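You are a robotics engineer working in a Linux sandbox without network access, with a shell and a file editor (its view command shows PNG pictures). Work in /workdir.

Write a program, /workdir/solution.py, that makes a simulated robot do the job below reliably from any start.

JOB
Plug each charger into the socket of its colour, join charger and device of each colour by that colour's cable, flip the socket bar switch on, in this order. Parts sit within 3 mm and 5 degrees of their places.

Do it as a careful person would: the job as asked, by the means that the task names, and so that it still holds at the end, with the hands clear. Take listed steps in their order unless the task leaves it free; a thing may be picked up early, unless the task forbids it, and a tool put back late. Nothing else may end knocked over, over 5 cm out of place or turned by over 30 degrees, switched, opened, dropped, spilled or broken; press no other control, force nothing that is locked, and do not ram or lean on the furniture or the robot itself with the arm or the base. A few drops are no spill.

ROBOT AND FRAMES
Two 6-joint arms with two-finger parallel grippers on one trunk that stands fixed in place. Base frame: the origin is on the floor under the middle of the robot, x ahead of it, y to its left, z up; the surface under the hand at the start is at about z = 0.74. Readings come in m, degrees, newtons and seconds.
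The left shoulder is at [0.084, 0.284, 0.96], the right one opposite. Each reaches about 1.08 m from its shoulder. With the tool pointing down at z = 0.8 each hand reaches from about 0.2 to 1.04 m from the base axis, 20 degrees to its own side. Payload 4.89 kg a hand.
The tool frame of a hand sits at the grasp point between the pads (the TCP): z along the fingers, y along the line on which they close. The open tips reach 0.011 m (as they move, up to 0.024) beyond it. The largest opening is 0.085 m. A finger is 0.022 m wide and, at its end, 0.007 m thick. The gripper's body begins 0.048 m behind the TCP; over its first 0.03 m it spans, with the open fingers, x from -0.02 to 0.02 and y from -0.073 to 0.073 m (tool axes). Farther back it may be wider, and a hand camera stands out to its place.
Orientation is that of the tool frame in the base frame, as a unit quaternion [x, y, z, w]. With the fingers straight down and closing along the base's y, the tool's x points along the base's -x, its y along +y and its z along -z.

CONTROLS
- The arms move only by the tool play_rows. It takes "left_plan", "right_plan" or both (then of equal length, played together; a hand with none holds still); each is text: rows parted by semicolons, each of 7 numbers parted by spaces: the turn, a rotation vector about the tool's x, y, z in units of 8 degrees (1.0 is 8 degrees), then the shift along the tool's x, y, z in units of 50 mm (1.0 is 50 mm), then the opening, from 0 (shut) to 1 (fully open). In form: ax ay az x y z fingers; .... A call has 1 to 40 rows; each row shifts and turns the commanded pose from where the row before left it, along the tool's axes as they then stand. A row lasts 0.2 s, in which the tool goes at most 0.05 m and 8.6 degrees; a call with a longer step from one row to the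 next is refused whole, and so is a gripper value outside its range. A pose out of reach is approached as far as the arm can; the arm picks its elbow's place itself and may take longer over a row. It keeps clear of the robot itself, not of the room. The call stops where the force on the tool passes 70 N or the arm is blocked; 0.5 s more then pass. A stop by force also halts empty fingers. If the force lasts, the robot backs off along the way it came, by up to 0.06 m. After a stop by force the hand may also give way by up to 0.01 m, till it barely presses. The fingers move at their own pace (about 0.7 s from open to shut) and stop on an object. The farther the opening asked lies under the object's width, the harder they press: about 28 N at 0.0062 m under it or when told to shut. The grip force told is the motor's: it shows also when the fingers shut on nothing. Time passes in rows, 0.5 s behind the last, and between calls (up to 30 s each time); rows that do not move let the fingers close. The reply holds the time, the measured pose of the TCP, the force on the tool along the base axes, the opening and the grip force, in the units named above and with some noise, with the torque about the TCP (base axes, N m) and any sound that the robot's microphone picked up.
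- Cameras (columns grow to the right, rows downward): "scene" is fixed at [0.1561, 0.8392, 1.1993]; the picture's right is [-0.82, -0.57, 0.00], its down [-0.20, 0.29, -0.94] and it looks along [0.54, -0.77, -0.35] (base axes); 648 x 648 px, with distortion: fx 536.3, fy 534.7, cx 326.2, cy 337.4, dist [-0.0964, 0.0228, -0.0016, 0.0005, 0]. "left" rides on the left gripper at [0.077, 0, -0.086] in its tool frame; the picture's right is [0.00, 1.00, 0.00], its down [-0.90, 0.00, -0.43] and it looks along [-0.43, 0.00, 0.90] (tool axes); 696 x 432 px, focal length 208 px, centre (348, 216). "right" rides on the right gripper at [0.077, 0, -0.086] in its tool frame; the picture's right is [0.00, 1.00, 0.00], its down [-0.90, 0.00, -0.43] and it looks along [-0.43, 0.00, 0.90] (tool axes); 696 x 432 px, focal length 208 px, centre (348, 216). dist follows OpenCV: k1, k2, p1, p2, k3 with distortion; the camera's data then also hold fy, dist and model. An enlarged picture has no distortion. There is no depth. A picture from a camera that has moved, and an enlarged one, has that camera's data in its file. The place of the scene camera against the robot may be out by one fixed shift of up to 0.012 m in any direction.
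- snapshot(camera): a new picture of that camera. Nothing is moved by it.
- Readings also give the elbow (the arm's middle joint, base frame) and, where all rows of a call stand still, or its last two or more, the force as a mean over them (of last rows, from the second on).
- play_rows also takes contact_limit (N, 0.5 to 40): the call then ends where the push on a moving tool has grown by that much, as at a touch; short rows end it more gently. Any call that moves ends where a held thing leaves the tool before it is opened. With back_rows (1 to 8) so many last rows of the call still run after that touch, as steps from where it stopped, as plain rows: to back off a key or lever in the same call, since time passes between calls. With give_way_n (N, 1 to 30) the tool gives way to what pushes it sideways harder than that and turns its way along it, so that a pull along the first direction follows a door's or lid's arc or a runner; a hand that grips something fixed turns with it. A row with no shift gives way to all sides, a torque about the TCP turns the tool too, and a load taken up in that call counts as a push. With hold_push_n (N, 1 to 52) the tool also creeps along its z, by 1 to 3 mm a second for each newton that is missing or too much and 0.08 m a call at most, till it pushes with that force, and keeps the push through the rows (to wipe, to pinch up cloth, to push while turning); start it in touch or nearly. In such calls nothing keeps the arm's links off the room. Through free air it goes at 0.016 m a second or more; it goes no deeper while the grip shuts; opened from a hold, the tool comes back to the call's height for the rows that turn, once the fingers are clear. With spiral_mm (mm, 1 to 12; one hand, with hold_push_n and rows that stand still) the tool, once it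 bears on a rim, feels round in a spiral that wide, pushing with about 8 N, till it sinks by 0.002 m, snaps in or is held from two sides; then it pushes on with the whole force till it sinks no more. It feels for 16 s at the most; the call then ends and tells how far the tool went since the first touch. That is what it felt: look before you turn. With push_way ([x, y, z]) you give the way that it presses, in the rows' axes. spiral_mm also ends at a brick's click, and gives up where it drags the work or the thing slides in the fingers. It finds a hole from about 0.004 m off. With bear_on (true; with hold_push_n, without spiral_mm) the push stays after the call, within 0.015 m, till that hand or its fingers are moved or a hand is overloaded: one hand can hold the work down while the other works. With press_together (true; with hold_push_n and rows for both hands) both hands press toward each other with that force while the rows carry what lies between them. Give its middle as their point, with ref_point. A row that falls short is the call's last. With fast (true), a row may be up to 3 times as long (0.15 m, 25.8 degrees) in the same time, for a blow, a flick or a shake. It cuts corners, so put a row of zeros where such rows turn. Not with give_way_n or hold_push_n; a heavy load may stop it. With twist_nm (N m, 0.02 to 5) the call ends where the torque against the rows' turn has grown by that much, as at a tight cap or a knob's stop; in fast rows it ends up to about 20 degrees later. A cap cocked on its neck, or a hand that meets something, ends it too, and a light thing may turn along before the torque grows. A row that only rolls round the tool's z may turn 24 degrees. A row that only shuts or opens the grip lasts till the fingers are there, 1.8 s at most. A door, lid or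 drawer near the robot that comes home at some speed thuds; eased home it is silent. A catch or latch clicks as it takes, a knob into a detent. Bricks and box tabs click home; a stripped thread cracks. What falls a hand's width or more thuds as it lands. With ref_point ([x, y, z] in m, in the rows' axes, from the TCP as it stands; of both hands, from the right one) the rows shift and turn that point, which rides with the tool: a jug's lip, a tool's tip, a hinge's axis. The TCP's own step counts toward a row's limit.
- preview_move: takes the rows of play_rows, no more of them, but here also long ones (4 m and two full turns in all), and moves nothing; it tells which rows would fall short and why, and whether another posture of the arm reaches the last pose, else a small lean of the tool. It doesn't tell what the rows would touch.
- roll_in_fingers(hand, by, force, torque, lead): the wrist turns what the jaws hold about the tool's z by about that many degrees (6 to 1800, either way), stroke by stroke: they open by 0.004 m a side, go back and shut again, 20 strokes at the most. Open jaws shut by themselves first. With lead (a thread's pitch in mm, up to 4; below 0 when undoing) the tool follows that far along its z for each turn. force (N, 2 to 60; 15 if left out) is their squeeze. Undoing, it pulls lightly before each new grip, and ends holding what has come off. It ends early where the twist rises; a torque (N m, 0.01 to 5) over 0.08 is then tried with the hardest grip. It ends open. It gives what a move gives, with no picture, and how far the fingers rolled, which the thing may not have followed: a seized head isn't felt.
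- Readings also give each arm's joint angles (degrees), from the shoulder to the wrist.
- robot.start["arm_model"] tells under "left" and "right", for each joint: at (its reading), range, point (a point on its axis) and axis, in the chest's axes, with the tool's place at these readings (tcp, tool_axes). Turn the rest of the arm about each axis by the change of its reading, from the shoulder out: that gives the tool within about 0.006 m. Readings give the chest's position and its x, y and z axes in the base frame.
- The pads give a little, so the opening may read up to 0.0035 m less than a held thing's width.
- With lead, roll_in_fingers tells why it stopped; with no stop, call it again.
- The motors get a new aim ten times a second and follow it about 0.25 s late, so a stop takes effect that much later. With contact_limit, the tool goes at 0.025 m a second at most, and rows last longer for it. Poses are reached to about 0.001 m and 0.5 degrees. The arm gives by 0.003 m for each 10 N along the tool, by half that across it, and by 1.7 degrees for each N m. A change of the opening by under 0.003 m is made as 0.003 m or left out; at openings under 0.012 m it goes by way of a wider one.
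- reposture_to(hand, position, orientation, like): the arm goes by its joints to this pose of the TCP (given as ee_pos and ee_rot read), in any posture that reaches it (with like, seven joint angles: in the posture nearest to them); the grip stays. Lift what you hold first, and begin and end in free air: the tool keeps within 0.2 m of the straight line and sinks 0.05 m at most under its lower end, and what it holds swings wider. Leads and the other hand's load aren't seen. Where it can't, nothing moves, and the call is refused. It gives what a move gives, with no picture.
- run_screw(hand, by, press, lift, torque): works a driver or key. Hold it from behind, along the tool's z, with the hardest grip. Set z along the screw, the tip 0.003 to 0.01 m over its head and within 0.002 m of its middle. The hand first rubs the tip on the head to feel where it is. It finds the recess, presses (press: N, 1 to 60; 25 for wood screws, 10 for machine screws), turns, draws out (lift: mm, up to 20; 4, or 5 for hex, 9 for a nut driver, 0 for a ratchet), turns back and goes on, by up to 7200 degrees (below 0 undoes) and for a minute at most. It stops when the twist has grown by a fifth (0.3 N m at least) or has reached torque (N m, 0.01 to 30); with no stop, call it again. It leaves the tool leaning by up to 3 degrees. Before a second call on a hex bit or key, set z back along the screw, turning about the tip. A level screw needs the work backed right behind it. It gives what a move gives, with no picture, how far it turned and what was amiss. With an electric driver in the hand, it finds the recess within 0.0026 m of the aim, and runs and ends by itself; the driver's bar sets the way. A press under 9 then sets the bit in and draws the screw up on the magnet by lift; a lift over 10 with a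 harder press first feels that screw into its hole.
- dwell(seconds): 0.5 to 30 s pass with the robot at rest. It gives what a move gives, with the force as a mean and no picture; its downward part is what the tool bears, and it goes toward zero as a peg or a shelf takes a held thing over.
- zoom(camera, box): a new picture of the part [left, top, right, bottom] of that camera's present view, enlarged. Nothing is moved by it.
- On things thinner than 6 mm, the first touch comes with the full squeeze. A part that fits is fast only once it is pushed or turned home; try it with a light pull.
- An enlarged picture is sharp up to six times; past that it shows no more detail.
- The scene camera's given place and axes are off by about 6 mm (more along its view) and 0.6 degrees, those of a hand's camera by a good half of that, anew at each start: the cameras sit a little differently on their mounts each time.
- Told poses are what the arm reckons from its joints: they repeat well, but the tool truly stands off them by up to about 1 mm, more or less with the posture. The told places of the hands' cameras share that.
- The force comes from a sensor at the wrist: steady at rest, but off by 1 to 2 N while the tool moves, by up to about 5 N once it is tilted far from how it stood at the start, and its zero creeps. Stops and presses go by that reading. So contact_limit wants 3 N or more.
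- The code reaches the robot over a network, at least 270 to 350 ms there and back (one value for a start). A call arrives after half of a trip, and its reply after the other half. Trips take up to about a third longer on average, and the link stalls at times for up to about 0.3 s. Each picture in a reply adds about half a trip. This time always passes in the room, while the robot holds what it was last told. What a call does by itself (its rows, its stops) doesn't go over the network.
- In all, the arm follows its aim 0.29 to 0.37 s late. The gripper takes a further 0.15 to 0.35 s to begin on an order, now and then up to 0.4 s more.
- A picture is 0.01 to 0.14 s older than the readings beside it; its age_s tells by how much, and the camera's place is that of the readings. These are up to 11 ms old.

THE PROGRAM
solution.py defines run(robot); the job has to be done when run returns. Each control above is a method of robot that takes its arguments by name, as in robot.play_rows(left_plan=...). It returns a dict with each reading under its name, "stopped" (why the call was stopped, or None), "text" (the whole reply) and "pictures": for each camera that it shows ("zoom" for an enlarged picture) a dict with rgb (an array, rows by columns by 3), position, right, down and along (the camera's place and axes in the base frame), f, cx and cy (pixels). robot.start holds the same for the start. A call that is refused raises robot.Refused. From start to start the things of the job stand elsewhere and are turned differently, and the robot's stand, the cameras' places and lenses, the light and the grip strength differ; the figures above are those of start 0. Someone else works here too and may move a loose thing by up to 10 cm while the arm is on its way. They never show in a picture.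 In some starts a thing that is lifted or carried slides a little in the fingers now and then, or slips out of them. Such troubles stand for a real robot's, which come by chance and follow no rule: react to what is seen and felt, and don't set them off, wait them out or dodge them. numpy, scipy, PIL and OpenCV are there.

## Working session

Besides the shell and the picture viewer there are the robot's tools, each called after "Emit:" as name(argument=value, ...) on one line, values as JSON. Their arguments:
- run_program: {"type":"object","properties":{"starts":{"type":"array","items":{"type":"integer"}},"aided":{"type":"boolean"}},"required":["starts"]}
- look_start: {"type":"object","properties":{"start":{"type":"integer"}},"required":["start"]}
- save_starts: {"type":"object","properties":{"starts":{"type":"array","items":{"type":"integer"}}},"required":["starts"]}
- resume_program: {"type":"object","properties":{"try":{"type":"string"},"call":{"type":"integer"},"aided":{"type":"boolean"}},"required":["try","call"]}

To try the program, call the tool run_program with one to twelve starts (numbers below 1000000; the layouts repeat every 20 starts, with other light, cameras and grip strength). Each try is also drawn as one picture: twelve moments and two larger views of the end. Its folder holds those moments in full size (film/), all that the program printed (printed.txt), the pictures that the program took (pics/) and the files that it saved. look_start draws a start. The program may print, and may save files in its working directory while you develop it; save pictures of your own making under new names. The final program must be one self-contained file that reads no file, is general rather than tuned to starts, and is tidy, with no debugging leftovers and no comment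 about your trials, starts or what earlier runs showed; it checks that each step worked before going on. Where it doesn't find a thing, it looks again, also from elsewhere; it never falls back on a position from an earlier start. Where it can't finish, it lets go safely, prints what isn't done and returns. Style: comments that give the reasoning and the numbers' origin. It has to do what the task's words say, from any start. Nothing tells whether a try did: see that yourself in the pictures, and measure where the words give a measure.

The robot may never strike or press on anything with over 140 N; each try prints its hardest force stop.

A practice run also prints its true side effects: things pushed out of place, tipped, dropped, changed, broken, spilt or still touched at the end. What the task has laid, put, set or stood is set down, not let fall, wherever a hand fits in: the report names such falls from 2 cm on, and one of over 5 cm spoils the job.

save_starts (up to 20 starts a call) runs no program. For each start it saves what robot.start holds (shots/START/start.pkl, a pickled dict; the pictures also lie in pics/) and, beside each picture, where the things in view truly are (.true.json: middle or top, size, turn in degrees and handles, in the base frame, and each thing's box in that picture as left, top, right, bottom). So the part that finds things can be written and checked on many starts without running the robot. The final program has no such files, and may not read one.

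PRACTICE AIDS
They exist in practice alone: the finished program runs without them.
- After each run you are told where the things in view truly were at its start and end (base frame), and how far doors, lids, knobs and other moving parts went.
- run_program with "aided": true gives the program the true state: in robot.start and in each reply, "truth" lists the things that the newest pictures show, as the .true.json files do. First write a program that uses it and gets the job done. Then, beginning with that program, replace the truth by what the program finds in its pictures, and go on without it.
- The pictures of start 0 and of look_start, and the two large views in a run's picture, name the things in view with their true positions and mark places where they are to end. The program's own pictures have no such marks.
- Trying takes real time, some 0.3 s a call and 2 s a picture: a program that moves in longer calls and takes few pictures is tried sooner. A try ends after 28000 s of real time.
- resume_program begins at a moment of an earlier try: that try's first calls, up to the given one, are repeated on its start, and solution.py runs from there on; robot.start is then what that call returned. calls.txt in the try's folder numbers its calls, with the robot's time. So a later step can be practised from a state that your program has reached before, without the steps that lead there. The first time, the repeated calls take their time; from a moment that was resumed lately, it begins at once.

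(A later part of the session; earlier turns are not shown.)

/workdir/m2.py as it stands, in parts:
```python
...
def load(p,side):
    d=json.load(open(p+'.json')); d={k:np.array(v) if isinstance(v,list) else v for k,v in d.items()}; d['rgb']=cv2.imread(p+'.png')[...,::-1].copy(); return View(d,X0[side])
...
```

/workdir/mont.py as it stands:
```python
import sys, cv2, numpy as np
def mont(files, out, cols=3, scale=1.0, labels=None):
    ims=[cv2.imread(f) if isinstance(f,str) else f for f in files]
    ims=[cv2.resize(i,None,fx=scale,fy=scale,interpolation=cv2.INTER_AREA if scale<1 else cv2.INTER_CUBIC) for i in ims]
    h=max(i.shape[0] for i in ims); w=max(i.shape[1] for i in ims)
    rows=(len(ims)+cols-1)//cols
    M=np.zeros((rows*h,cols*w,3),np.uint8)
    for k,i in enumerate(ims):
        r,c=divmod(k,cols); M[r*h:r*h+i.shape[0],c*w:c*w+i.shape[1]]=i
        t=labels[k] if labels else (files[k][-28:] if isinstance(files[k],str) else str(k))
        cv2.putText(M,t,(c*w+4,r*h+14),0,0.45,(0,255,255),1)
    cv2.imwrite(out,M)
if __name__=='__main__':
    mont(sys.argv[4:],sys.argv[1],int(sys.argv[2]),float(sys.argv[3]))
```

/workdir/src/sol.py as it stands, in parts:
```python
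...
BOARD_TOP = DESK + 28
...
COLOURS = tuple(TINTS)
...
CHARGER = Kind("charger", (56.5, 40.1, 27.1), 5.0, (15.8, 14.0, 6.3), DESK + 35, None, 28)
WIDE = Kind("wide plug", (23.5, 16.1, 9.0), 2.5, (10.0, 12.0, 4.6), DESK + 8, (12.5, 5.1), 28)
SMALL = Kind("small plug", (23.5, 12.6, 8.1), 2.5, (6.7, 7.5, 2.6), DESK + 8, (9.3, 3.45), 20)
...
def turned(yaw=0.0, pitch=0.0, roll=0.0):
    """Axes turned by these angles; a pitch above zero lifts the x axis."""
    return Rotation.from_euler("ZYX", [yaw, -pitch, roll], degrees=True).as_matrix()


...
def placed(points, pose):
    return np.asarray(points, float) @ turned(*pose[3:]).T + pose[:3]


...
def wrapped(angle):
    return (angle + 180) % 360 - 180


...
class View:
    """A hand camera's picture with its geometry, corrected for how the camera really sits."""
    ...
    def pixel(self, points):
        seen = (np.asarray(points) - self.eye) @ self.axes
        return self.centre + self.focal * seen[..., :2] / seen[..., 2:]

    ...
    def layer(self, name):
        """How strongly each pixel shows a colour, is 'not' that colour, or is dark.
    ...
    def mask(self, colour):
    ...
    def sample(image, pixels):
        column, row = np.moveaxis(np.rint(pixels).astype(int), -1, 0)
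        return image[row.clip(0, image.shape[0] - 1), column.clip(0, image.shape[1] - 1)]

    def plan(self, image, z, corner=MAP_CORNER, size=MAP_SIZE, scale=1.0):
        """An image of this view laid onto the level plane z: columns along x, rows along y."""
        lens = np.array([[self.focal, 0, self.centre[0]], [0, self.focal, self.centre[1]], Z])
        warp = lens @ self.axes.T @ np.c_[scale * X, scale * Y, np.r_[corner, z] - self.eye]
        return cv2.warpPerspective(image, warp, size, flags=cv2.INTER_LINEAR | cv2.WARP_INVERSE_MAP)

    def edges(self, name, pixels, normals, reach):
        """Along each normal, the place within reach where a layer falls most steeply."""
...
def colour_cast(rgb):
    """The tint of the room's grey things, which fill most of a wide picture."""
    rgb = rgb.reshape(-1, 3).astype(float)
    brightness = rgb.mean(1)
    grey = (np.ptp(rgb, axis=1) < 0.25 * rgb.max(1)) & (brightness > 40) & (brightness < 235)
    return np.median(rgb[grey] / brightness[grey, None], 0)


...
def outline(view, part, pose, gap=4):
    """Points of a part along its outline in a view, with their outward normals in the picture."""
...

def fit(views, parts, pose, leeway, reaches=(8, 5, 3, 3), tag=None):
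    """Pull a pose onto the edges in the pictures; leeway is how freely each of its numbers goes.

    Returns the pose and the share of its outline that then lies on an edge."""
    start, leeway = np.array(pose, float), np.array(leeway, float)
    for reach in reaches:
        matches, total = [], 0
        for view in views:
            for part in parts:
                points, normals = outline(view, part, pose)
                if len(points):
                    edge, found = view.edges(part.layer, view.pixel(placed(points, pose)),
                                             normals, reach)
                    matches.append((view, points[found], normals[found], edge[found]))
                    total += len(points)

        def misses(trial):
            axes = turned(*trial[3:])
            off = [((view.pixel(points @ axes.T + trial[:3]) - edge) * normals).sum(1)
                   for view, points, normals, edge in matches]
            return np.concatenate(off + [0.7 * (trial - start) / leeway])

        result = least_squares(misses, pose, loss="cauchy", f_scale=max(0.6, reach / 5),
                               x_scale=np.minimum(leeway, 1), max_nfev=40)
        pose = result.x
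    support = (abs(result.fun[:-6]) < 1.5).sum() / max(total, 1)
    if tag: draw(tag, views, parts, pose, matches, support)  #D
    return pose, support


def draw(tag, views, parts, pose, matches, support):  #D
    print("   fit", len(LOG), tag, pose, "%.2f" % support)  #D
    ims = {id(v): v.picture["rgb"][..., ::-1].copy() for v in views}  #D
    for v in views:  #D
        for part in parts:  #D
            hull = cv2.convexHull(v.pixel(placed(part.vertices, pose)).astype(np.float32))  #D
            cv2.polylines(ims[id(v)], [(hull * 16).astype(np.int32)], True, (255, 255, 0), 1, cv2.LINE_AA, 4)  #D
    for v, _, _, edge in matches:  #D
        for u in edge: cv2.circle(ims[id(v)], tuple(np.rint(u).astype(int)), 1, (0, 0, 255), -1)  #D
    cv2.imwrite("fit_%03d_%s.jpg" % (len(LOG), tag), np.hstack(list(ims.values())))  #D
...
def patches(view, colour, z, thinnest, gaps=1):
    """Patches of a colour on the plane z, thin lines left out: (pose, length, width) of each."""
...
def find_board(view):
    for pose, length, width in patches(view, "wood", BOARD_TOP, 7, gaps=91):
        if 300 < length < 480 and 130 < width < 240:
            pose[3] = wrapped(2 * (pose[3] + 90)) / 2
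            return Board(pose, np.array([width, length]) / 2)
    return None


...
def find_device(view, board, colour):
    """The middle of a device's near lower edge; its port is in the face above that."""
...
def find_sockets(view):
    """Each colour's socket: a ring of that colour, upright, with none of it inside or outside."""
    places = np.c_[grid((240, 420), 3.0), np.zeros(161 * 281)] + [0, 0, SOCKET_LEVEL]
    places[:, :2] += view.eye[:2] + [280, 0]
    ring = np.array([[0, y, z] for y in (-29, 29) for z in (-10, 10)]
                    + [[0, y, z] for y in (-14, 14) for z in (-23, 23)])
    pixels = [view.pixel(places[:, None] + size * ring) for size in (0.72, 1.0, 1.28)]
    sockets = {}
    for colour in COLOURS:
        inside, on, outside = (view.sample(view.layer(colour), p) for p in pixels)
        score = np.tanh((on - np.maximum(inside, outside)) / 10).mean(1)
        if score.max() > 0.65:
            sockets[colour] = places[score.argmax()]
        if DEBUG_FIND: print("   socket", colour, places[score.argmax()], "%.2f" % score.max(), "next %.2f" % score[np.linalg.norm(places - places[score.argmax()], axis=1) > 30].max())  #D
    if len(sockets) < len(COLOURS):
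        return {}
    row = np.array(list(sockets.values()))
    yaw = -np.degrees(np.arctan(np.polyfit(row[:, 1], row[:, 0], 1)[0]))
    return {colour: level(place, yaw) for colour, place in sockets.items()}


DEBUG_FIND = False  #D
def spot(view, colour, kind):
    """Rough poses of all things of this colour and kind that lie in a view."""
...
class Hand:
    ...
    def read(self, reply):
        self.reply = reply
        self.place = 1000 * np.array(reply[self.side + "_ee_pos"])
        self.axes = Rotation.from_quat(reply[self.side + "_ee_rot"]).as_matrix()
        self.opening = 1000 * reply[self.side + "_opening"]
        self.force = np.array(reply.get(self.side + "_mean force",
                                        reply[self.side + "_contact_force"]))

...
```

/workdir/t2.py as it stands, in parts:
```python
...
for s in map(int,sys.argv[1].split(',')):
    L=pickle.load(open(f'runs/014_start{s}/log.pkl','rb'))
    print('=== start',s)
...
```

```bash
cd /workdir && python3 - <<'EOF'
import re
s=open('src/sol.py').read()
old=s[s.index("def fit(views"):s.index("def draw(tag")]
new='''def fit(views, parts, pose, leeway, reaches=(8, 5, 3, 3), tag=None):
    """Pull a pose onto the edges in the pictures; leeway is how far each of its numbers may be off.

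    Returns the pose and the share of its outline that then lies on an edge."""
    start, leeway = np.array(pose, float), np.array(leeway, float)
    change = np.zeros(6)                  # in units of the leeway
    for reach in reaches:
        pose, matches, total = start + change * leeway, [], 0
        for view in views:
            for part in parts:
                points, normals = outline(view, part, pose)
                if len(points):
                    edge, found = view.edges(part.layer, view.pixel(placed(points, pose)),
                                             normals, reach)
                    matches.append((view, points[found], normals[found], edge[found]))
                    total += len(points)

        def misses(trial):
            axes, middle = turned(*(start + trial * leeway)[3:]), (start + trial * leeway)[:3]
            return np.concatenate([((view.pixel(points @ axes.T + middle) - edge) * normals).sum(1)
                                   for view, points, normals, edge in matches] + [[]])

        def costs(trial, noise=max(0.6, reach / 5)):
            off = misses(trial) / noise   # Cauchy's loss, so that a foreign edge counts little
            return np.r_[np.sign(off) * np.sqrt(np.log1p(off ** 2)), 1.5 * trial]

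        change = least_squares(costs, change, method="lm", diff_step=1e-5, max_nfev=200).x
    pose, support = start + change * leeway, (abs(misses(change)) < 1.5).sum() / max(total, 1)
    if tag: draw(tag, views, parts, pose, matches, support)  #D
    return pose, support


'''
s=s.replace(old,new)
open('src/sol.py','w').write(s)
EOF
cat > t3.py <<'EOF'
import pickle, cv2, numpy as np, sys, time, json
sys.path.insert(0,'src')
from sol import *
from mont import mont
ims=[];lab=[]
for s in (4,5,6,7,14,19):
    L=pickle.load(open(f'runs/014_start{s}/log.pkl','rb'))
    l=L[1]
    cast=colour_cast(l['pic']['rgb'])
    v=View(l['pic'],l['offset'],np.zeros(6),cast)
    im=v.plan(v.picture['rgb'],BOARD_TOP)[...,::-1].copy()
    m=v.plan(v.mask('wood'),BOARD_TOP)>.5
    im[m]=(255,255,0)
    ims.append(im[300:1000,350:750]); lab.append(str(s))
    print(s,[(p[:4],round(a),round(b)) for p,a,b in patches(v,'wood',BOARD_TOP,7,91)])
mont(ims,'v/a.png',6,.7,lab)
EOF
python3 t3.py
```

```text
4 [(array([749. , -71.6, 768. ,  87.3]), 651, 267)]
5 [(array([696.9, -85.9, 768. ,  87.8]), 676, 270)]
6 [(array([740.5, -39.5, 768. ,  90. ]), 588, 266), (array([ 615.7, -445.3,  768. ,   11.9]), 31, 19)]
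7 [(array([ 742.1, -121.8,  768. ,   87.4]), 761, 271)]
14 [(array([844.5, -35. , 768. ,  90. ]), 489, 136)]
19 [(array([761.8,  -9.9, 768. ,  89.4]), 537, 214), (array([ 633., -345.,  768.,   45.]), 7, 7)]
```

View /workdir/v/a.png

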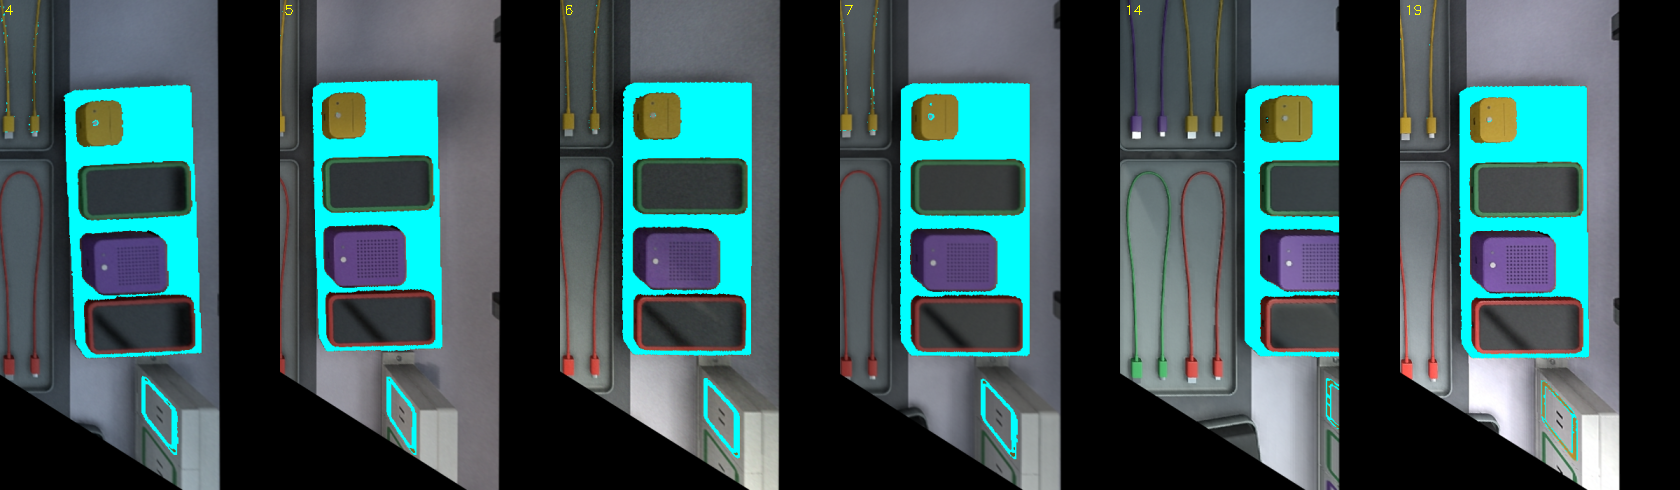

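```bash
cd /workdir && python3 - <<'EOF'
s=open('src/sol.py').read()
s=s.replace('method="lm", diff_step=1e-5, max_nfev=200','method="lm", xtol=1e-4, ftol=1e-5')
s=s.replace('patches(view, "wood", BOARD_TOP, 7, gaps=91)','patches(view, "wood", BOARD_TOP, 3)')
old=s[s.index("    sockets = {}\n"):s.index("    if len(sockets) < len(COLOURS):")]
new='''    contrast = []
    for colour in COLOURS:
        inside, on, outside = (view.sample(view.layer(colour), p) for p in pixels)
        contrast.append(on - np.maximum(inside, outside))
    strongest = np.argmax(np.mean(contrast, 2), 0)      # red and yellow show in each other's layer
    sockets = {}
    for index, colour in enumerate(COLOURS):
        score = np.tanh(contrast[index] / 10).mean(1) * (strongest == index)
        if score.max() > 0.7:
            sockets[colour] = places[score.argmax()]
        if DEBUG_FIND: print("   socket", colour, places[score.argmax()], "%.2f" % score.max(), "next %.2f" % score[np.linalg.norm(places - places[score.argmax()], axis=1) > 30].max())  #D
'''
s=s.replace(old,new)
open('src/sol.py','w').write(s)
EOF
cat > t2.py <<'EOF'
import pickle, cv2, numpy as np, sys, time, json
sys.path.insert(0,'src')
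import sol
from sol import *
sol.DEBUG_FIND=len(sys.argv)>2
f=lambda p:'(%d %d %d)'%(p[0],p[1],wrapped(p[3])) if p is not None else None
for s in map(int,sys.argv[1].split(',')):
    L=pickle.load(open(f'runs/014_start{s}/log.pkl','rb'))
    print('=== start',s)
    for l in L:
        cast=colour_cast(l['pic']['rgb'])
        v=View(l['pic'],l['offset'],np.zeros(6),cast)
        t=time.time()
        if l['side']=='right':
            b=find_board(v); print('board',b and (f(b.pose),b.half), b and [f(find_device(v,b,c)) for c in COLOURS])
        else: print('sockets',{c:f(p) for c,p in find_sockets(v).items()})
        print('  ',*[c[0]+k.name[0]+''.join(f(p) for p in F) for c in COLOURS for k in (CHARGER,WIDE,SMALL) for F in [spot(v,c,k)] if F],'%.1fs'%(time.time()-t))
EOF
python3 t2.py 4,5,6,7,10,14,18,19
```

```text
=== start 4
sockets {'red': '(814 408 0)', 'yellow': '(811 183 0)', 'green': '(811 258 0)', 'purple': '(811 333 0)'}
   rc(684 359 7) rw(916 294 -174)(614 142 89)(883 10 -116) rs(904 293 178)(653 140 89) yc(590 346 7) gc(694 280 8) gw(530 142 89) gs(570 141 89) pc(601 268 7) 1.4s
board ('(789 -83 -2)', array([ 92.3, 193.1])) ['(722 64 -2)', '(761 -159 -2)', '(714 -125 -2)', '(718 -29 -2)']
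   rw(618 137 89) rs(657 136 90)(883 107 -9) yc(736 -214 -172) yw(617 -226 89) ys(657 -227 89) pw(534 -226 90) ps(573 -226 90) 1.1s
=== start 5
sockets {'red': '(766 417 0)', 'yellow': '(766 183 0)', 'green': '(766 261 0)', 'purple': '(766 339 0)'}
   rc(594 352 0) rw(863 300 -1)(560 141 89) rs(888 313 0)(847 298 -179)(601 140 89) yc(508 361 89) gc(594 271 0) gs(515 140 89) pc(499 271 0) 1.2s
board ('(738 -91 -1)', array([ 90.2, 193.6])) ['(666 53 -1)', '(660 -231 -1)', '(662 -135 -1)', '(665 -39 -1)']
   rs(605 138 -88) yc(690 -230 88) yw(565 -226 89) ys(605 -226 89) ps(522 -226 89)(478 -221 1) 1.2s
=== start 6
sockets {'red': '(817 414 0)', 'yellow': '(817 180 0)', 'green': '(817 258 0)', 'purple': '(817 336 0)'}
   rc(660 352 0) rw(913 305 174)(924 295 -171)(611 137 89) rs(652 136 89) yc(564 353 0) gc(659 271 0) gw(525 138 89) gs(566 136 90) pc(563 272 0) 1.4s
board ('(781 -88 0)', array([ 92.5, 195.5])) ['(706 57 0)', '(705 -231 0)', '(708 -134 0)', '(707 -38 0)']
   rw(617 139 90) rs(657 137 90) yc(727 -229 -89) yw(617 -230 89) ys(657 -230 90) pw(533 -230 90) ps(573 -230 89) 1.2s
=== start 7
sockets {'red': '(813 411 0)', 'yellow': '(816 183 0)', 'green': '(816 258 0)', 'purple': '(813 336 0)'}
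   rc(696 342 -12) rw(613 140 89) rs(653 139 89) yc(603 361 -12) gc(679 264 -13) gw(528 141 90) gs(568 140 90) pc(586 285 -12) 1.2s
board ('(778 -86 0)', array([ 92.5, 196. ])) ['(703 59 0)', '(712 -168 0)', '(705 -133 0)', '(703 -36 0)']
   rw(614 141 90)(872 109 -40) rs(653 139 90) yc(724 -227 -89) yw(613 -229 89) ys(654 -229 90) pw(529 -228 90) ps(569 -228 89) 1.7s
=== start 10
sockets {}
   rc(817 281 -1) rw(718 90 89) rs(758 91 89) yc(719 283 0) gc(815 200 -1) gw(634 91 89) gs(932 225 89)(673 91 90)(854 -189 61) pc(718 203 -1) 1.3s
board ('(846 -136 0)', array([ 66.3, 199.8])) ['(807 11 0)', '(806 -283 0)', '(807 -185 0)', '(808 -86 0)']
   rw(716 95 89) rs(756 94 89) yc(837 -290 179) yw(714 -283 89) ys(755 -282 89) gc(815 202 -2) gw(630 96 89) gs(670 94 90) pc(724 193 47)(841 -74 -4) pw(629 -281 89) ps(669 -282 89) 1.8s
=== start 14
sockets {}
   rc(766 354 -9) rw(711 142 89) rs(751 143 89) yc(669 367 -9) gc(753 275 -10) gw(627 143 89) gs(667 143 89) pc(657 289 -9) 1.3s
board ('(844 -84 0)', array([ 68.5, 195. ])) ['(802 59 0)', '(801 -227 0)', '(802 -132 0)', '(802 -35 0)']
   rw(713 141 90) rs(752 140 90) yc(832 -234 179) yw(713 -227 89) ys(752 -227 90) gw(629 143 91) gs(669 141 90) pw(629 -226 89) ps(668 -227 89) 1.6s
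=== start 18
sockets {}
   rc(824 288 -10) rw(717 83 89) rs(757 84 90) yc(727 303 -10) gc(811 209 -8) gw(632 86 89) gs(672 84 90) pc(715 224 -7) 1.2s
board ('(843 -135 0)', array([ 67. , 197.5])) ['(803 10 0)', '(800 -183 0)', '(803 -183 0)', '(803 -86 0)']
   rw(713 93 89) rs(753 93 89)(895 66 -179) yc(829 -273 -174) yw(711 -279 88) ys(751 -279 89) gc(808 215 -8) gw(628 96 89) gs(668 93 89) pw(749 234 -56)(626 -278 89) ps(667 -279 88) 1.7s
=== start 19
sockets {'red': '(811 415 0)', 'yellow': '(811 187 0)', 'green': '(811 265 0)', 'purple': '(811 340 0)'}
   rc(687 345 1) rw(915 301 -174)(902 311 174)(612 146 89) rs(651 146 89) yc(591 341 1) gc(688 265 1) gw(528 146 90) gs(567 146 90) pc(605 255 90) 1.2s
board ('(776 -83 0)', array([ 92.2, 195.1])) ['(703 62 0)', '(701 -225 0)', '(701 -128 0)', '(703 -32 0)']
   rw(614 145 91) rs(654 143 89) yc(727 -225 -158) yw(612 -224 89) ys(652 -224 89) pw(528 -223 89) ps(568 -223 89) 0.9s
```

```bash
cd /workdir && cat > t3.py <<'EOF'
import pickle, cv2, numpy as np, sys, time, json
sys.path.insert(0,'src')
from sol import *
from mont import mont
ims=[];lab=[]
for s,i in ((19,0),(5,0),(10,0)):
    L=pickle.load(open(f'runs/014_start{s}/log.pkl','rb'))
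    l=L[i]
    cast=colour_cast(l['pic']['rgb'])
    v=View(l['pic'],l['offset'],np.zeros(6),cast)
    im=v.picture['rgb'][...,::-1].copy(); ims.append(im.copy()); lab.append(str(s))
    for c,col in zip(COLOURS,((0,0,255),(0,255,255),(0,255,0),(255,0,255))): im[v.mask(c)>0]=col
    ims.append(im); lab.append(str(s))
mont(ims,'v/a.png',2,1,lab)
EOF
python3 t3.py
```

```text
(no output)
```

View /workdir/v/a.png

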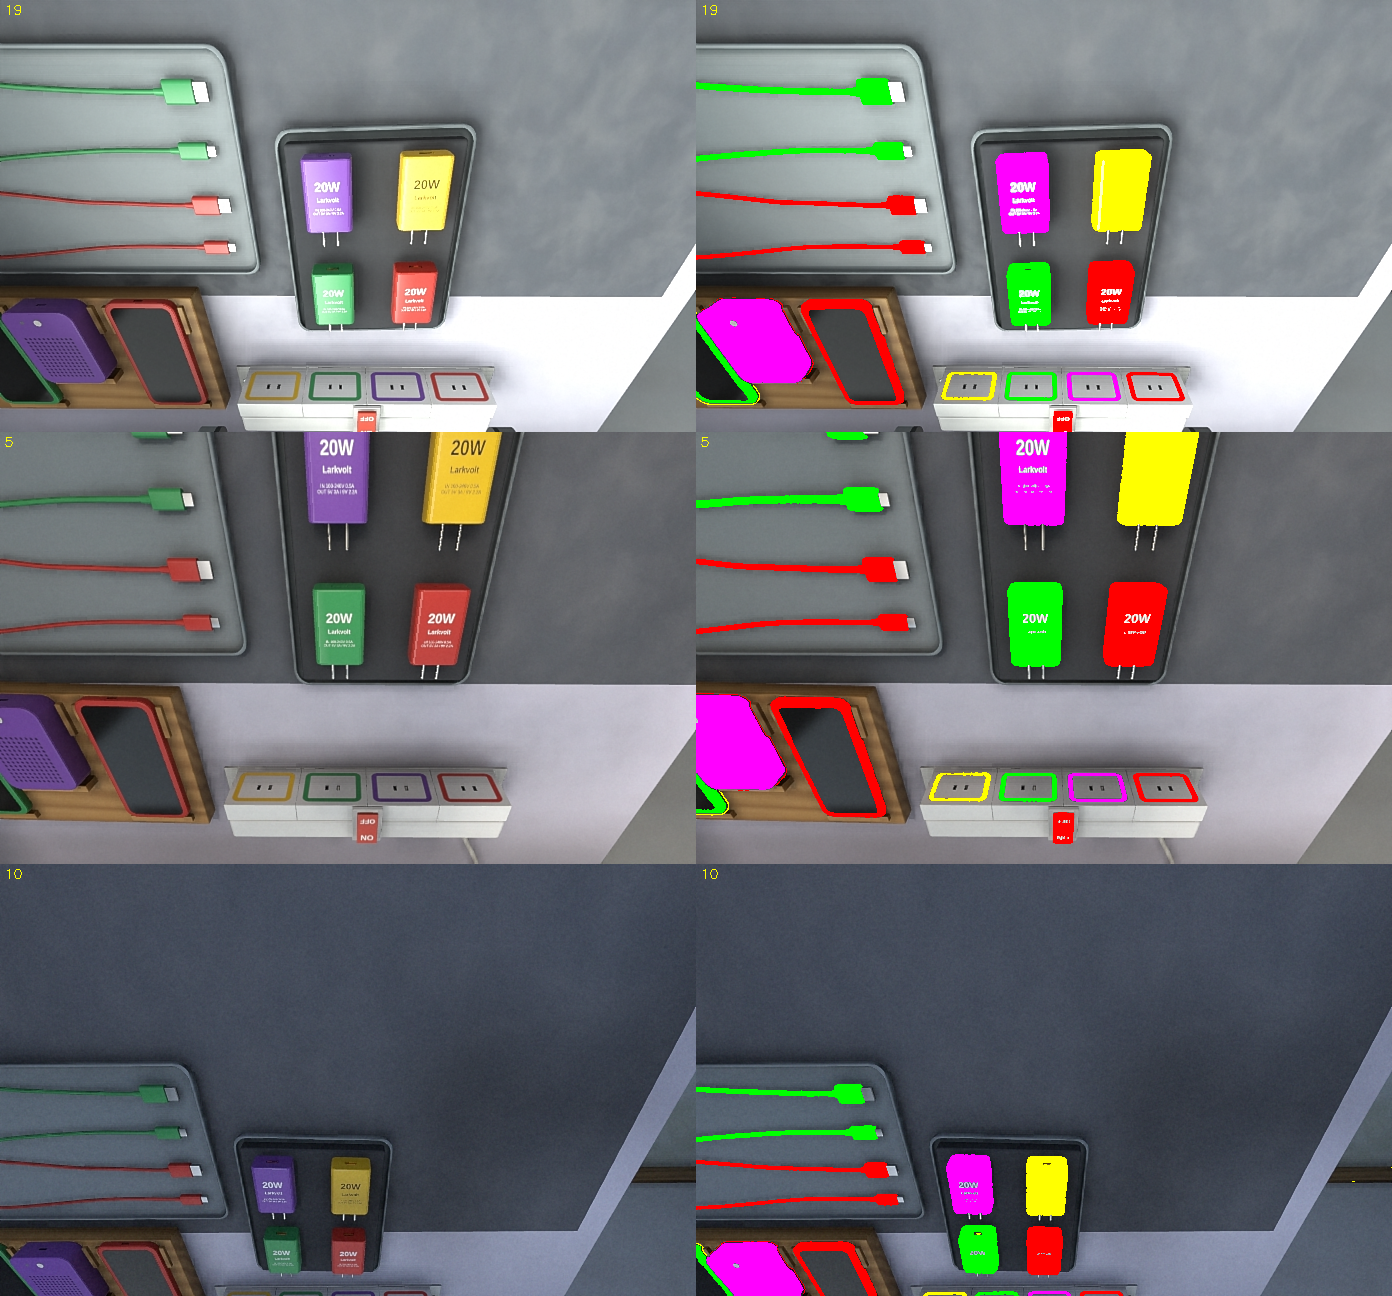

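```bash
cd /workdir && cat kin.py && python3 - <<'EOF'
import json,glob,pickle
for s in range(20):
    T={}
    for f in glob.glob(f'/workdir/shots/{s}/pics/*.true.json'):
        d=json.load(open(f))
        items=d if isinstance(d,list) else d.get('things',d)
        if s==0 and 'scene' in f: print(str(d)[:400])
        for it in (items if isinstance(items,list) else items.values()):
            if isinstance(it,dict) and 'name' in it: T[it['name']]=it
    st=pickle.load(open(f'/workdir/shots/{s}/start.pkl','rb'))
    g=lambda n:[round(1000*v) for v in (T[n].get('middle') or T[n].get('top'))[:2]] if n in T else None
    print(s,g('red small plug'),g('yellow wide plug'),g('red charger'),g('green charger'),st['chest position'],[round(v*1000) for v in st['left_ee_pos']],[round(v*1000) for v in st['right_ee_pos']])
EOF
```

```text
import sys; sys.path.insert(0,'src')
from core import *
st=pickle.load(open('shots/0/start.pkl','rb')); AM=st['arm_model']
CH=np.array([0,0,960.])
def fk(side,q):
    m=AM[side]; R=np.eye(3); t=np.zeros(3); pts=[]; ax=[]
    for p,axis,at,a in zip(m['point'],m['axis'],m['at'],q):
        p=np.array(p)*1000; Rj=Rot.from_rotvec(np.array(axis)*np.radians(a-at)).as_matrix()
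        pts.append(R@p+t+CH); ax.append(R@np.array(axis)); t=t+R@(p-Rj@p); R=R@Rj
    return R@(np.array(m['tcp'])*1000)+t+CH,R@np.array(m['tool_axes']).T,np.array(pts),np.array(ax)
def ik(side,p,R,q0=None):
    q0=np.array(q0 if q0 is not None else AM[side]['at'],float); lo,hi=np.array(AM[side]['range']).T
    def res(q):
        a,B,*_=fk(side,q); return np.r_[a-p,Rot.from_matrix(B.T@R).as_rotvec()*300,(q-q0)*1e-4]
    s=least_squares(res,q0,bounds=(lo-1e-3,hi+1e-3)); return s.x,np.abs(s.fun[:6]).max()
def links(side,p,R):
    q,e=ik(side,p,R); a,B,P,A=fk(side,q)
    segs=[(P[3],P[4]),(P[4],P[5]),(P[5],P[6]),(P[6],a-40*B[:,2]),(a+B@[77,0,-86],a-86*B[:,2]),(a+B@[0,-50,-70],a+B@[0,50,-70])]
    return q,e,np.concatenate([np.linspace(u,v,12) for u,v in segs]),P
if __name__=='__main__':
  for sh in ((-50,0),(0,0),(100,0),(100,-50)):
    s=np.r_[sh,0]
    for az,lean in ((15,38),(30,40),(30,30),(45,35),(20,25),(0,30)):
        out=[]
        for side,sg,other,ports in (('left',1,'right',(-38,-133,-228)),('right',-1,'left',(57,))):
            Q=turned(0,0,0)@turned(sg*az)@tool(sg*90,-lean); H=np.array([845,-30,768.])+s; t=H-Q[:,2]*24.5
            q,e,A,P=links(side,t,Q); D=[]
            for y in ports:
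                for x in (640,683):
                    _,e2,B,_=links(other,np.array([x,y,800.])+s,tool()); D.append(np.linalg.norm(A[:,None]-B[None],axis=2).min())
            out.append('%s elbow %.0f err %.1f minz %.0f gap %.0f'%(side[0],q[3],e,P[3:,2].min(),min(D)))
        print(sh,az,lean,' | '.join(out))
{'time_s': 0.0, 'things': [{'name': 'red charger', 'centre': [0.675, 0.34, 0.775], 'size': [0.027, 0.04, 0.072], 'yaw': 170.0, 'tilt': 90, 'foot_top_z': [0.762, 0.789], 'box': [213, 421, 257, 458]}, {'name': 'green charger', 'centre': [0.661, 0.261, 0.775], 'size': [0.027, 0.04, 0.072], 'yaw': 170.0, 'tilt': 90, 'foot_top_z': [0.762, 0.789], 'box': [256, 404, 297, 438]}, {'name': 'yellow charger',Traceback (most recent call last):
  File "<stdin>", line 12, in <module>
  File "<stdin>", line 11, in <lambda>
TypeError: 'NoneType' object is not subscriptable
```

```bash
cd /workdir && python3 - <<'EOF'
import json,glob,pickle
for s in range(20):
    T={}
    for f in glob.glob(f'/workdir/shots/{s}/pics/*.true.json'):
        for it in json.load(open(f))['things']: T[it['name']]=it
    st=pickle.load(open(f'/workdir/shots/{s}/start.pkl','rb'))
    g=lambda n:[round(1000*v) for v in T[n]['centre'][:2]] if n in T else None
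    print(s,g('red small plug'),g('yellow wide plug'),g('red charger'),g('green charger'),st['chest position'],[round(v*1000) for v in st['left_ee_pos']],[round(v*1000) for v in st['right_ee_pos']])
print(list(T))
EOF
timeout 500 python3 kin.py | grep -E " 15 38| 30 30| 30 40"
```

```text
0 [654, 143] [614, -226] [675, 340] [661, 261] [0.0001, 0.0, 0.96] [679, 394, 1028] [614, -205, 1014]
1 [654, 143] [614, -226] [669, 333] [657, 254] [-0.0, -0.0001, 0.9599] [617, 324, 1009] [602, -185, 1011]
2 [704, 93] [664, -276] [752, 306] [754, 226] [0.0, 0.0001, 0.9599] [579, 251, 1022] [532, -176, 1113]
3 [654, 93] [614, -276] [664, 311] [666, 231] [-0.0, 0.0, 0.9599] [511, 229, 1118] [577, -193, 1088]
4 [654, 143] [614, -226] [693, 362] [704, 283] [-0.0, 0.0001, 0.96] [590, 411, 1103] [529, -186, 1034]
5 [604, 143] [564, -226] [607, 350] [607, 270] [0.0001, 0.0001, 0.9601] [556, 325, 1118] [582, -182, 1067]
6 [654, 143] [614, -226] [671, 353] [671, 273] [0.0001, 0.0001, 0.9599] [704, 348, 1021] [550, -111, 1110]
7 [654, 143] [614, -226] [708, 341] [690, 263] [0.0001, -0.0, 0.9599] [571, 327, 1010] [596, -144, 1110]
8 [704, 143] [664, -226] [748, 347] [743, 267] [-0.0002, 0.0, 0.96] [675, 305, 1024] [549, -112, 1093]
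9 [704, 143] [664, -226] [737, 348] [732, 269] [0.0001, -0.0002, 0.9601] [489, 275, 1107] [521, -206, 1046]
10 [754, 93] [714, -276] [823, 279] [820, 199] [-0.0001, 0.0, 0.96] [613, 225, 1098] [580, -259, 1072]
11 [704, 143] [664, -226] [729, 357] [721, 277] [0.0001, -0.0, 0.9601] [629, 302, 1028] [614, -183, 1025]
12 [704, 93] [665, -281] [776, 308] [768, 229] [0.0001, -0.0001, 0.9599] [677, 339, 1089] [617, -236, 1095]
13 [704, 93] [664, -276] [714, 306] [718, 226] [0.0001, -0.0001, 0.96] [590, 275, 1062] [523, -202, 1069]
14 [754, 143] [714, -226] [776, 351] [764, 272] [-0.0, 0.0, 0.9602] [676, 338, 1060] [594, -221, 1081]
15 [604, 143] [564, -226] [662, 325] [662, 245] [-0.0001, 0.0, 0.96] [545, 341, 1094] [541, -147, 1057]
16 [654, 143] [614, -226] [671, 347] [682, 268] [0.0001, -0.0, 0.9601] [556, 339, 1016] [585, -198, 1109]
17 [654, 143] [614, -226] [718, 359] [705, 280] [-0.0001, -0.0001, 0.9599] [551, 317, 1025] [666, -137, 1014]
18 [754, 93] [714, -276] [829, 291] [817, 212] [-0.0002, -0.0, 0.9601] [627, 305, 1090] [571, -191, 1075]
19 [654, 143] [614, -226] [698, 342] [700, 262] [0.0001, 0.0, 0.9599] [660, 326, 1033] [566, -215, 1088]
['red charger', 'green charger', 'yellow charger', 'purple charger', 'red cable', 'red wide plug', 'red small plug', 'green cable', 'green wide plug', 'green small plug', 'yellow cable', 'yellow wide plug', 'yellow small plug', 'purple cable', 'purple wide plug', 'purple small plug']
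(-50, 0) 15 38 l elbow 76 err 0.0 minz 899 gap 102 | r elbow 81 err 0.0 minz 899 gap 130
(-50, 0) 30 40 l elbow 82 err 0.0 minz 896 gap 93 | r elbow 87 err 0.0 minz 896 gap 113
(-50, 0) 30 30 l elbow 76 err 0.0 minz 912 gap 97 | r elbow 82 err 0.0 minz 912 gap 111
(0, 0) 15 38 l elbow 64 err 0.0 minz 899 gap 102 | r elbow 70 err 0.0 minz 899 gap 130
(0, 0) 30 40 l elbow 71 err 0.0 minz 896 gap 93 | r elbow 77 err 0.0 minz 896 gap 113
(0, 0) 30 30 l elbow 65 err 0.0 minz 912 gap 97 | r elbow 71 err 0.0 minz 912 gap 111
(100, 0) 15 38 l elbow 31 err 0.0 minz 899 gap 102 | r elbow 40 err 0.0 minz 899 gap 130
(100, 0) 30 40 l elbow 44 err 0.0 minz 896 gap 93 | r elbow 52 err 0.0 minz 896 gap 113
(100, 0) 30 30 l elbow 34 err 0.0 minz 912 gap 97 | r elbow 44 err 0.0 minz 912 gap 111
(100, -50) 15 38 l elbow 19 err 0.0 minz 899 gap 102 | r elbow 45 err 0.0 minz 899 gap 130
(100, -50) 30 40 l elbow 36 err 0.0 minz 896 gap 93 | r elbow 56 err 0.0 minz 896 gap 113
(100, -50) 30 30 l elbow 22 err 0.0 minz 912 gap 97 | r elbow 49 err 0.0 minz 912 gap 111
```

```bash
cd /workdir && grep -E "^(push|offset|r (more|ease|push)|l (more|ease|push|touch)|hold|pull)" runs/013_start20/printed.txt | cut -c1-150 | head -60; grep -rh -i -B1 -A1 "first touch" runs/0*/printed.txt | cut -c1-420 | head -12; cat src/exlib2.py | head -30
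```

```text
l touch t 26.1 [831.3 -49.5 794.3] e [ 0.3  0.4 17.7] [ 0.1  0.1 -0.2] F [-0.9  1.2 -0.3] o 0.0 stopped in row 8 (left hand): the force on the tool ch
hold 27.6 [831.4 -49.3 793.9] [-5.01  2.01 18.55] []
holder [-6.9, 2.5, 44.2] [0.8317, -0.0493, 0.7938]
offset 0 [-1.41  0.14  0.33]
push 0.5 [-0.01  0.24  0.53] [-0.23 -0.11 -0.34] [-2.39  0.79  0.44] 
push 2.0 [0.49 0.24 0.53] [-0.23 -0.23 -0.34] [-4.21  0.44  1.3 ] 
push 3.5 [ 1.09 -0.26  0.63] [-0.23 -0.46 -0.23] [-6.06  1.29  2.05] 
push 5.0 [ 1.79 -0.06  0.53] [-0.23 -0.46 -0.34] [-8.89 -0.17  2.91] 
push 6.5 [2.89 0.14 0.93] [-0.23 -0.57 -0.34] [-10.63   0.27   2.45] 
push 8.0 [3.49 0.04 0.73] [-0.23 -0.69 -0.35] [-13.27   0.41   2.82] 
push 9.5 [ 6.99 -0.26  0.73] [-0.23 -0.46 -0.34] [-9.3  -0.06  2.04] ['heard: snap']
r more t 68.5 [ 683.4 -227.5  804. ] e [-3.9 -0.3  0.7] [-0.1  0.7  0.2] F [-10.86  -0.32   2.79] o 12.4  
holder [-4.8, 2.1, 43.7] [0.8319, -0.0494, 0.7938]
r ease t 70.6 [ 683.2 -228.   803.6] e [ 0.3 -0.5 -0.4] [-0.1  0.1  0.2] F [-0.1   0.78 -0.37] o 12.4  
l push t 120.7 [787.5 260.5 789. ] e [-5.2 -0.5 -1.3] [0.1 0.6 0. ] F [-19.59   0.54   1.93] o 40.0  ['heard: snap']
l touch t 144.0 [530.  140.6 767.2] e [ 0.2 -0.1  5.6] [-0.1 -0.2 -0.3] F [-0.2 -0.4  0.4] o 25.1 stopped in row 10 (left hand): the force on the tool
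offset 0 [-1.49  0.42 -0.35]
push 0.5 [ 0.21  0.22 -0.25] [-0.01 -2.41 -0.34] [-0.33 -0.35 -0.24] 
push 2.0 [ 0.71  0.22 -0.15] [-0.01 -2.64 -0.34] [-3.36 -0.06  0.6 ] 
push 3.5 [ 0.71  0.02 -0.15] [ 0.   -2.75  0.  ] [-8.77  0.52  1.83] 
push 5.0 [ 0.71  0.02 -0.05] [ 0.   -2.86  0.11] [-13.6    1.22   3.02] 
offset -1 [-0.59  0.02 -1.25]
push 0.5 [ 0.11  0.72 -1.05] [ 0.   -2.18  0.  ] [-0.15 -0.19 -0.16] 
push 2.0 [ 0.61  0.22 -0.95] [ 0.   -2.41  0.  ] [-3.22 -0.65  0.46] 
push 3.5 [ 0.51  0.12 -0.95] [ 0.12 -2.64  0.12] [-8.18  0.53  1.96] 
push 5.0 [ 0.61  0.02 -0.85] [ 0.12 -2.86  0.12] [-12.89   0.89   3.03] 
offset 1 [-1.09  0.02  0.85]
push 0.5 [ 0.31 -0.08  0.95] [ 0.   -2.18  0.  ] [-0.4  -0.31  0.02] 
push 2.0 [ 0.51 -0.18  1.05] [ 0.   -2.41  0.11] [-3.89  0.13  1.12] 
push 3.5 [ 0.61 -0.18  1.25] [ 0.   -2.98  0.11] [-8.94  0.44  2.15] 
push 5.0 [ 0.71 -0.18  1.25] [ 0.12 -3.21  0.12] [-13.46   0.76   2.96] 
l more t 183.3 [734.6 260.9 802. ] e [-5.7 -0.2  0.4] [0.1 1.1 0.2] F [-19.47  -0.08   4.44] o 15.9  
l ease t 185.3 [734.3 260.9 801.9] e [-0.3  0.  -0.1] [-0.   0.2  0.1] F [-1.29 -0.27  0.01] o 15.9  
pull -1.0 [-1.3  0.1 -0.1] [-0.13 -0.33 -0.05] 
pull -2.0 [-1.3  0.1 -0.1] [-0.1  -0.33 -0.14] 
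pull -3.0 [-2.9  0.2  0. ] [ 0.19 -0.31  0.03] 
r  t 113.7 [ 678.5 -225.3  808.8] e [ 0.9  0.5 -0.6] [-0.1  0.  -0.2] F [-0.4  0.  -0.1] o 0.0  
spiral 132.2 [78.89  2.73 12.38] [ 0.35 -1.03  0.35] [-5.67  0.85  9.94] ['the right tool went since the first touch: [0.0718, 0.0014, 0.0089]']
pull 0 [79.29  3.03 12.38] [-6.13  0.62 10.28] 
--
r  t 94.0 [ 678.3 -226.6  805.8] e [ 0.9 -0.5 -0. ] [-0.1  0.   0. ] F [-0.1  0.4 -0.2] o 12.5  
spiral 103.8 [57.55 -1.94  3.57] [ 0.58 -8.27 -1.45] [-5.89 -0.56  1.47] ['the right tool went since the first touch: [0.0539, -0.0034, 0.0019]']
pull 2 [55.85 -2.24  4.07] [-3.73 -1.08 -0.53] 
--
off [-0.94  1.17  2.03]
spiral 169.9 [ 0.86 -1.23  1.63] [-0.67 -2.64  0.9 ] [-0.9  -2.43 -0.58] [-8.01  0.78  1.25] ['the left tool went since the first touch: [0.0001, -0.0024, -0.0004]']
   fit in [737.24 259.8  780.92  -0.18  -1.53   1.34] med 0.25 support 0.84 91
--
def pick(a,c,kind,x0,back=2.5):
    x0=np.array(x0,float); yaw=x0[3]; w=turned(yaw)[:,1]
    a.grip=(DIMS[kind][1]+9)/85; V=[]
    for k in (-1,1):
        a.go((x0[:3]+w*k*35+Z*92,tool(yaw)),still=1,tag=None); V.append(a.look(cube(x0[:3],[24,24,4]),0,'lying'))
    x=fit(V,plug(c,kind),x0,[5,5,3,5,2,2],(25,15,8,4,3,3),tag='lying')
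    yaw=x[3]; g=x[:3]-back*turned(yaw)[:,0]
    a.go((g+Z*80,tool(yaw)),(g+Z*25,tool(yaw)),step=20,tag=None)
    a.go((g+Z*14,tool(yaw)),step=1,contact_limit=4,free=False,tag='touch')
    a.go((np.r_[g[:2],a.p[2]+1.2],tool(yaw)),still=1)
    a.fingers(0); assert a.opening>10
    return held(a,plug(c,kind,True),(a.R.T@turned(yaw),a.R.T@(x[:3]-a.p)),[1,1,.3,1,1,.3],[22,10,4],'grip')
def held(a,parts,rel,sigma,half,tag):
    R,t=a.R@rel[0],a.p+a.R@rel[1]
    v=a.look(cube([0,0,0],half)@R.T+t,4,tag); a.view=v
    x=fit([v],parts,np.r_[t,angles(R)],sigma,(20,12,8,4,3,3),tag=tag)
    rel=a.R.T@turned(*x[3:]),a.R.T@(x[:3]-a.p); print('   rel',rel[1],angles(DOWN@rel[0])); return rel
def toolfor(rel,t,R=np.eye(3)):
    Q=R@rel[0].T; return np.array(t)-Q@rel[1],Q
def stereo(a,P,parts,half,sigma,reaches,tag,back=60,up=40):
    V=[]; P=np.array(P,float)
    for dy in (-30,30):
        a.go((P+[-back,dy,up],tool()),still=1,tag=None); V.append(a.look(cube(P,half),0,tag))
    return fit(V,parts,np.r_[P,0,0,0],sigma,reaches,tag=tag),V
def profile(a,p,R,ks,lim,tag):
    for k in ks:
        a.go((p+k*X,R),still=2,free=False,tag=None); print(tag,'%.1f'%k,a.p-p,a.F,a.extra() or '')
        if abs(a.F[0])>lim or 'snap' in a.r['text']: break
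```

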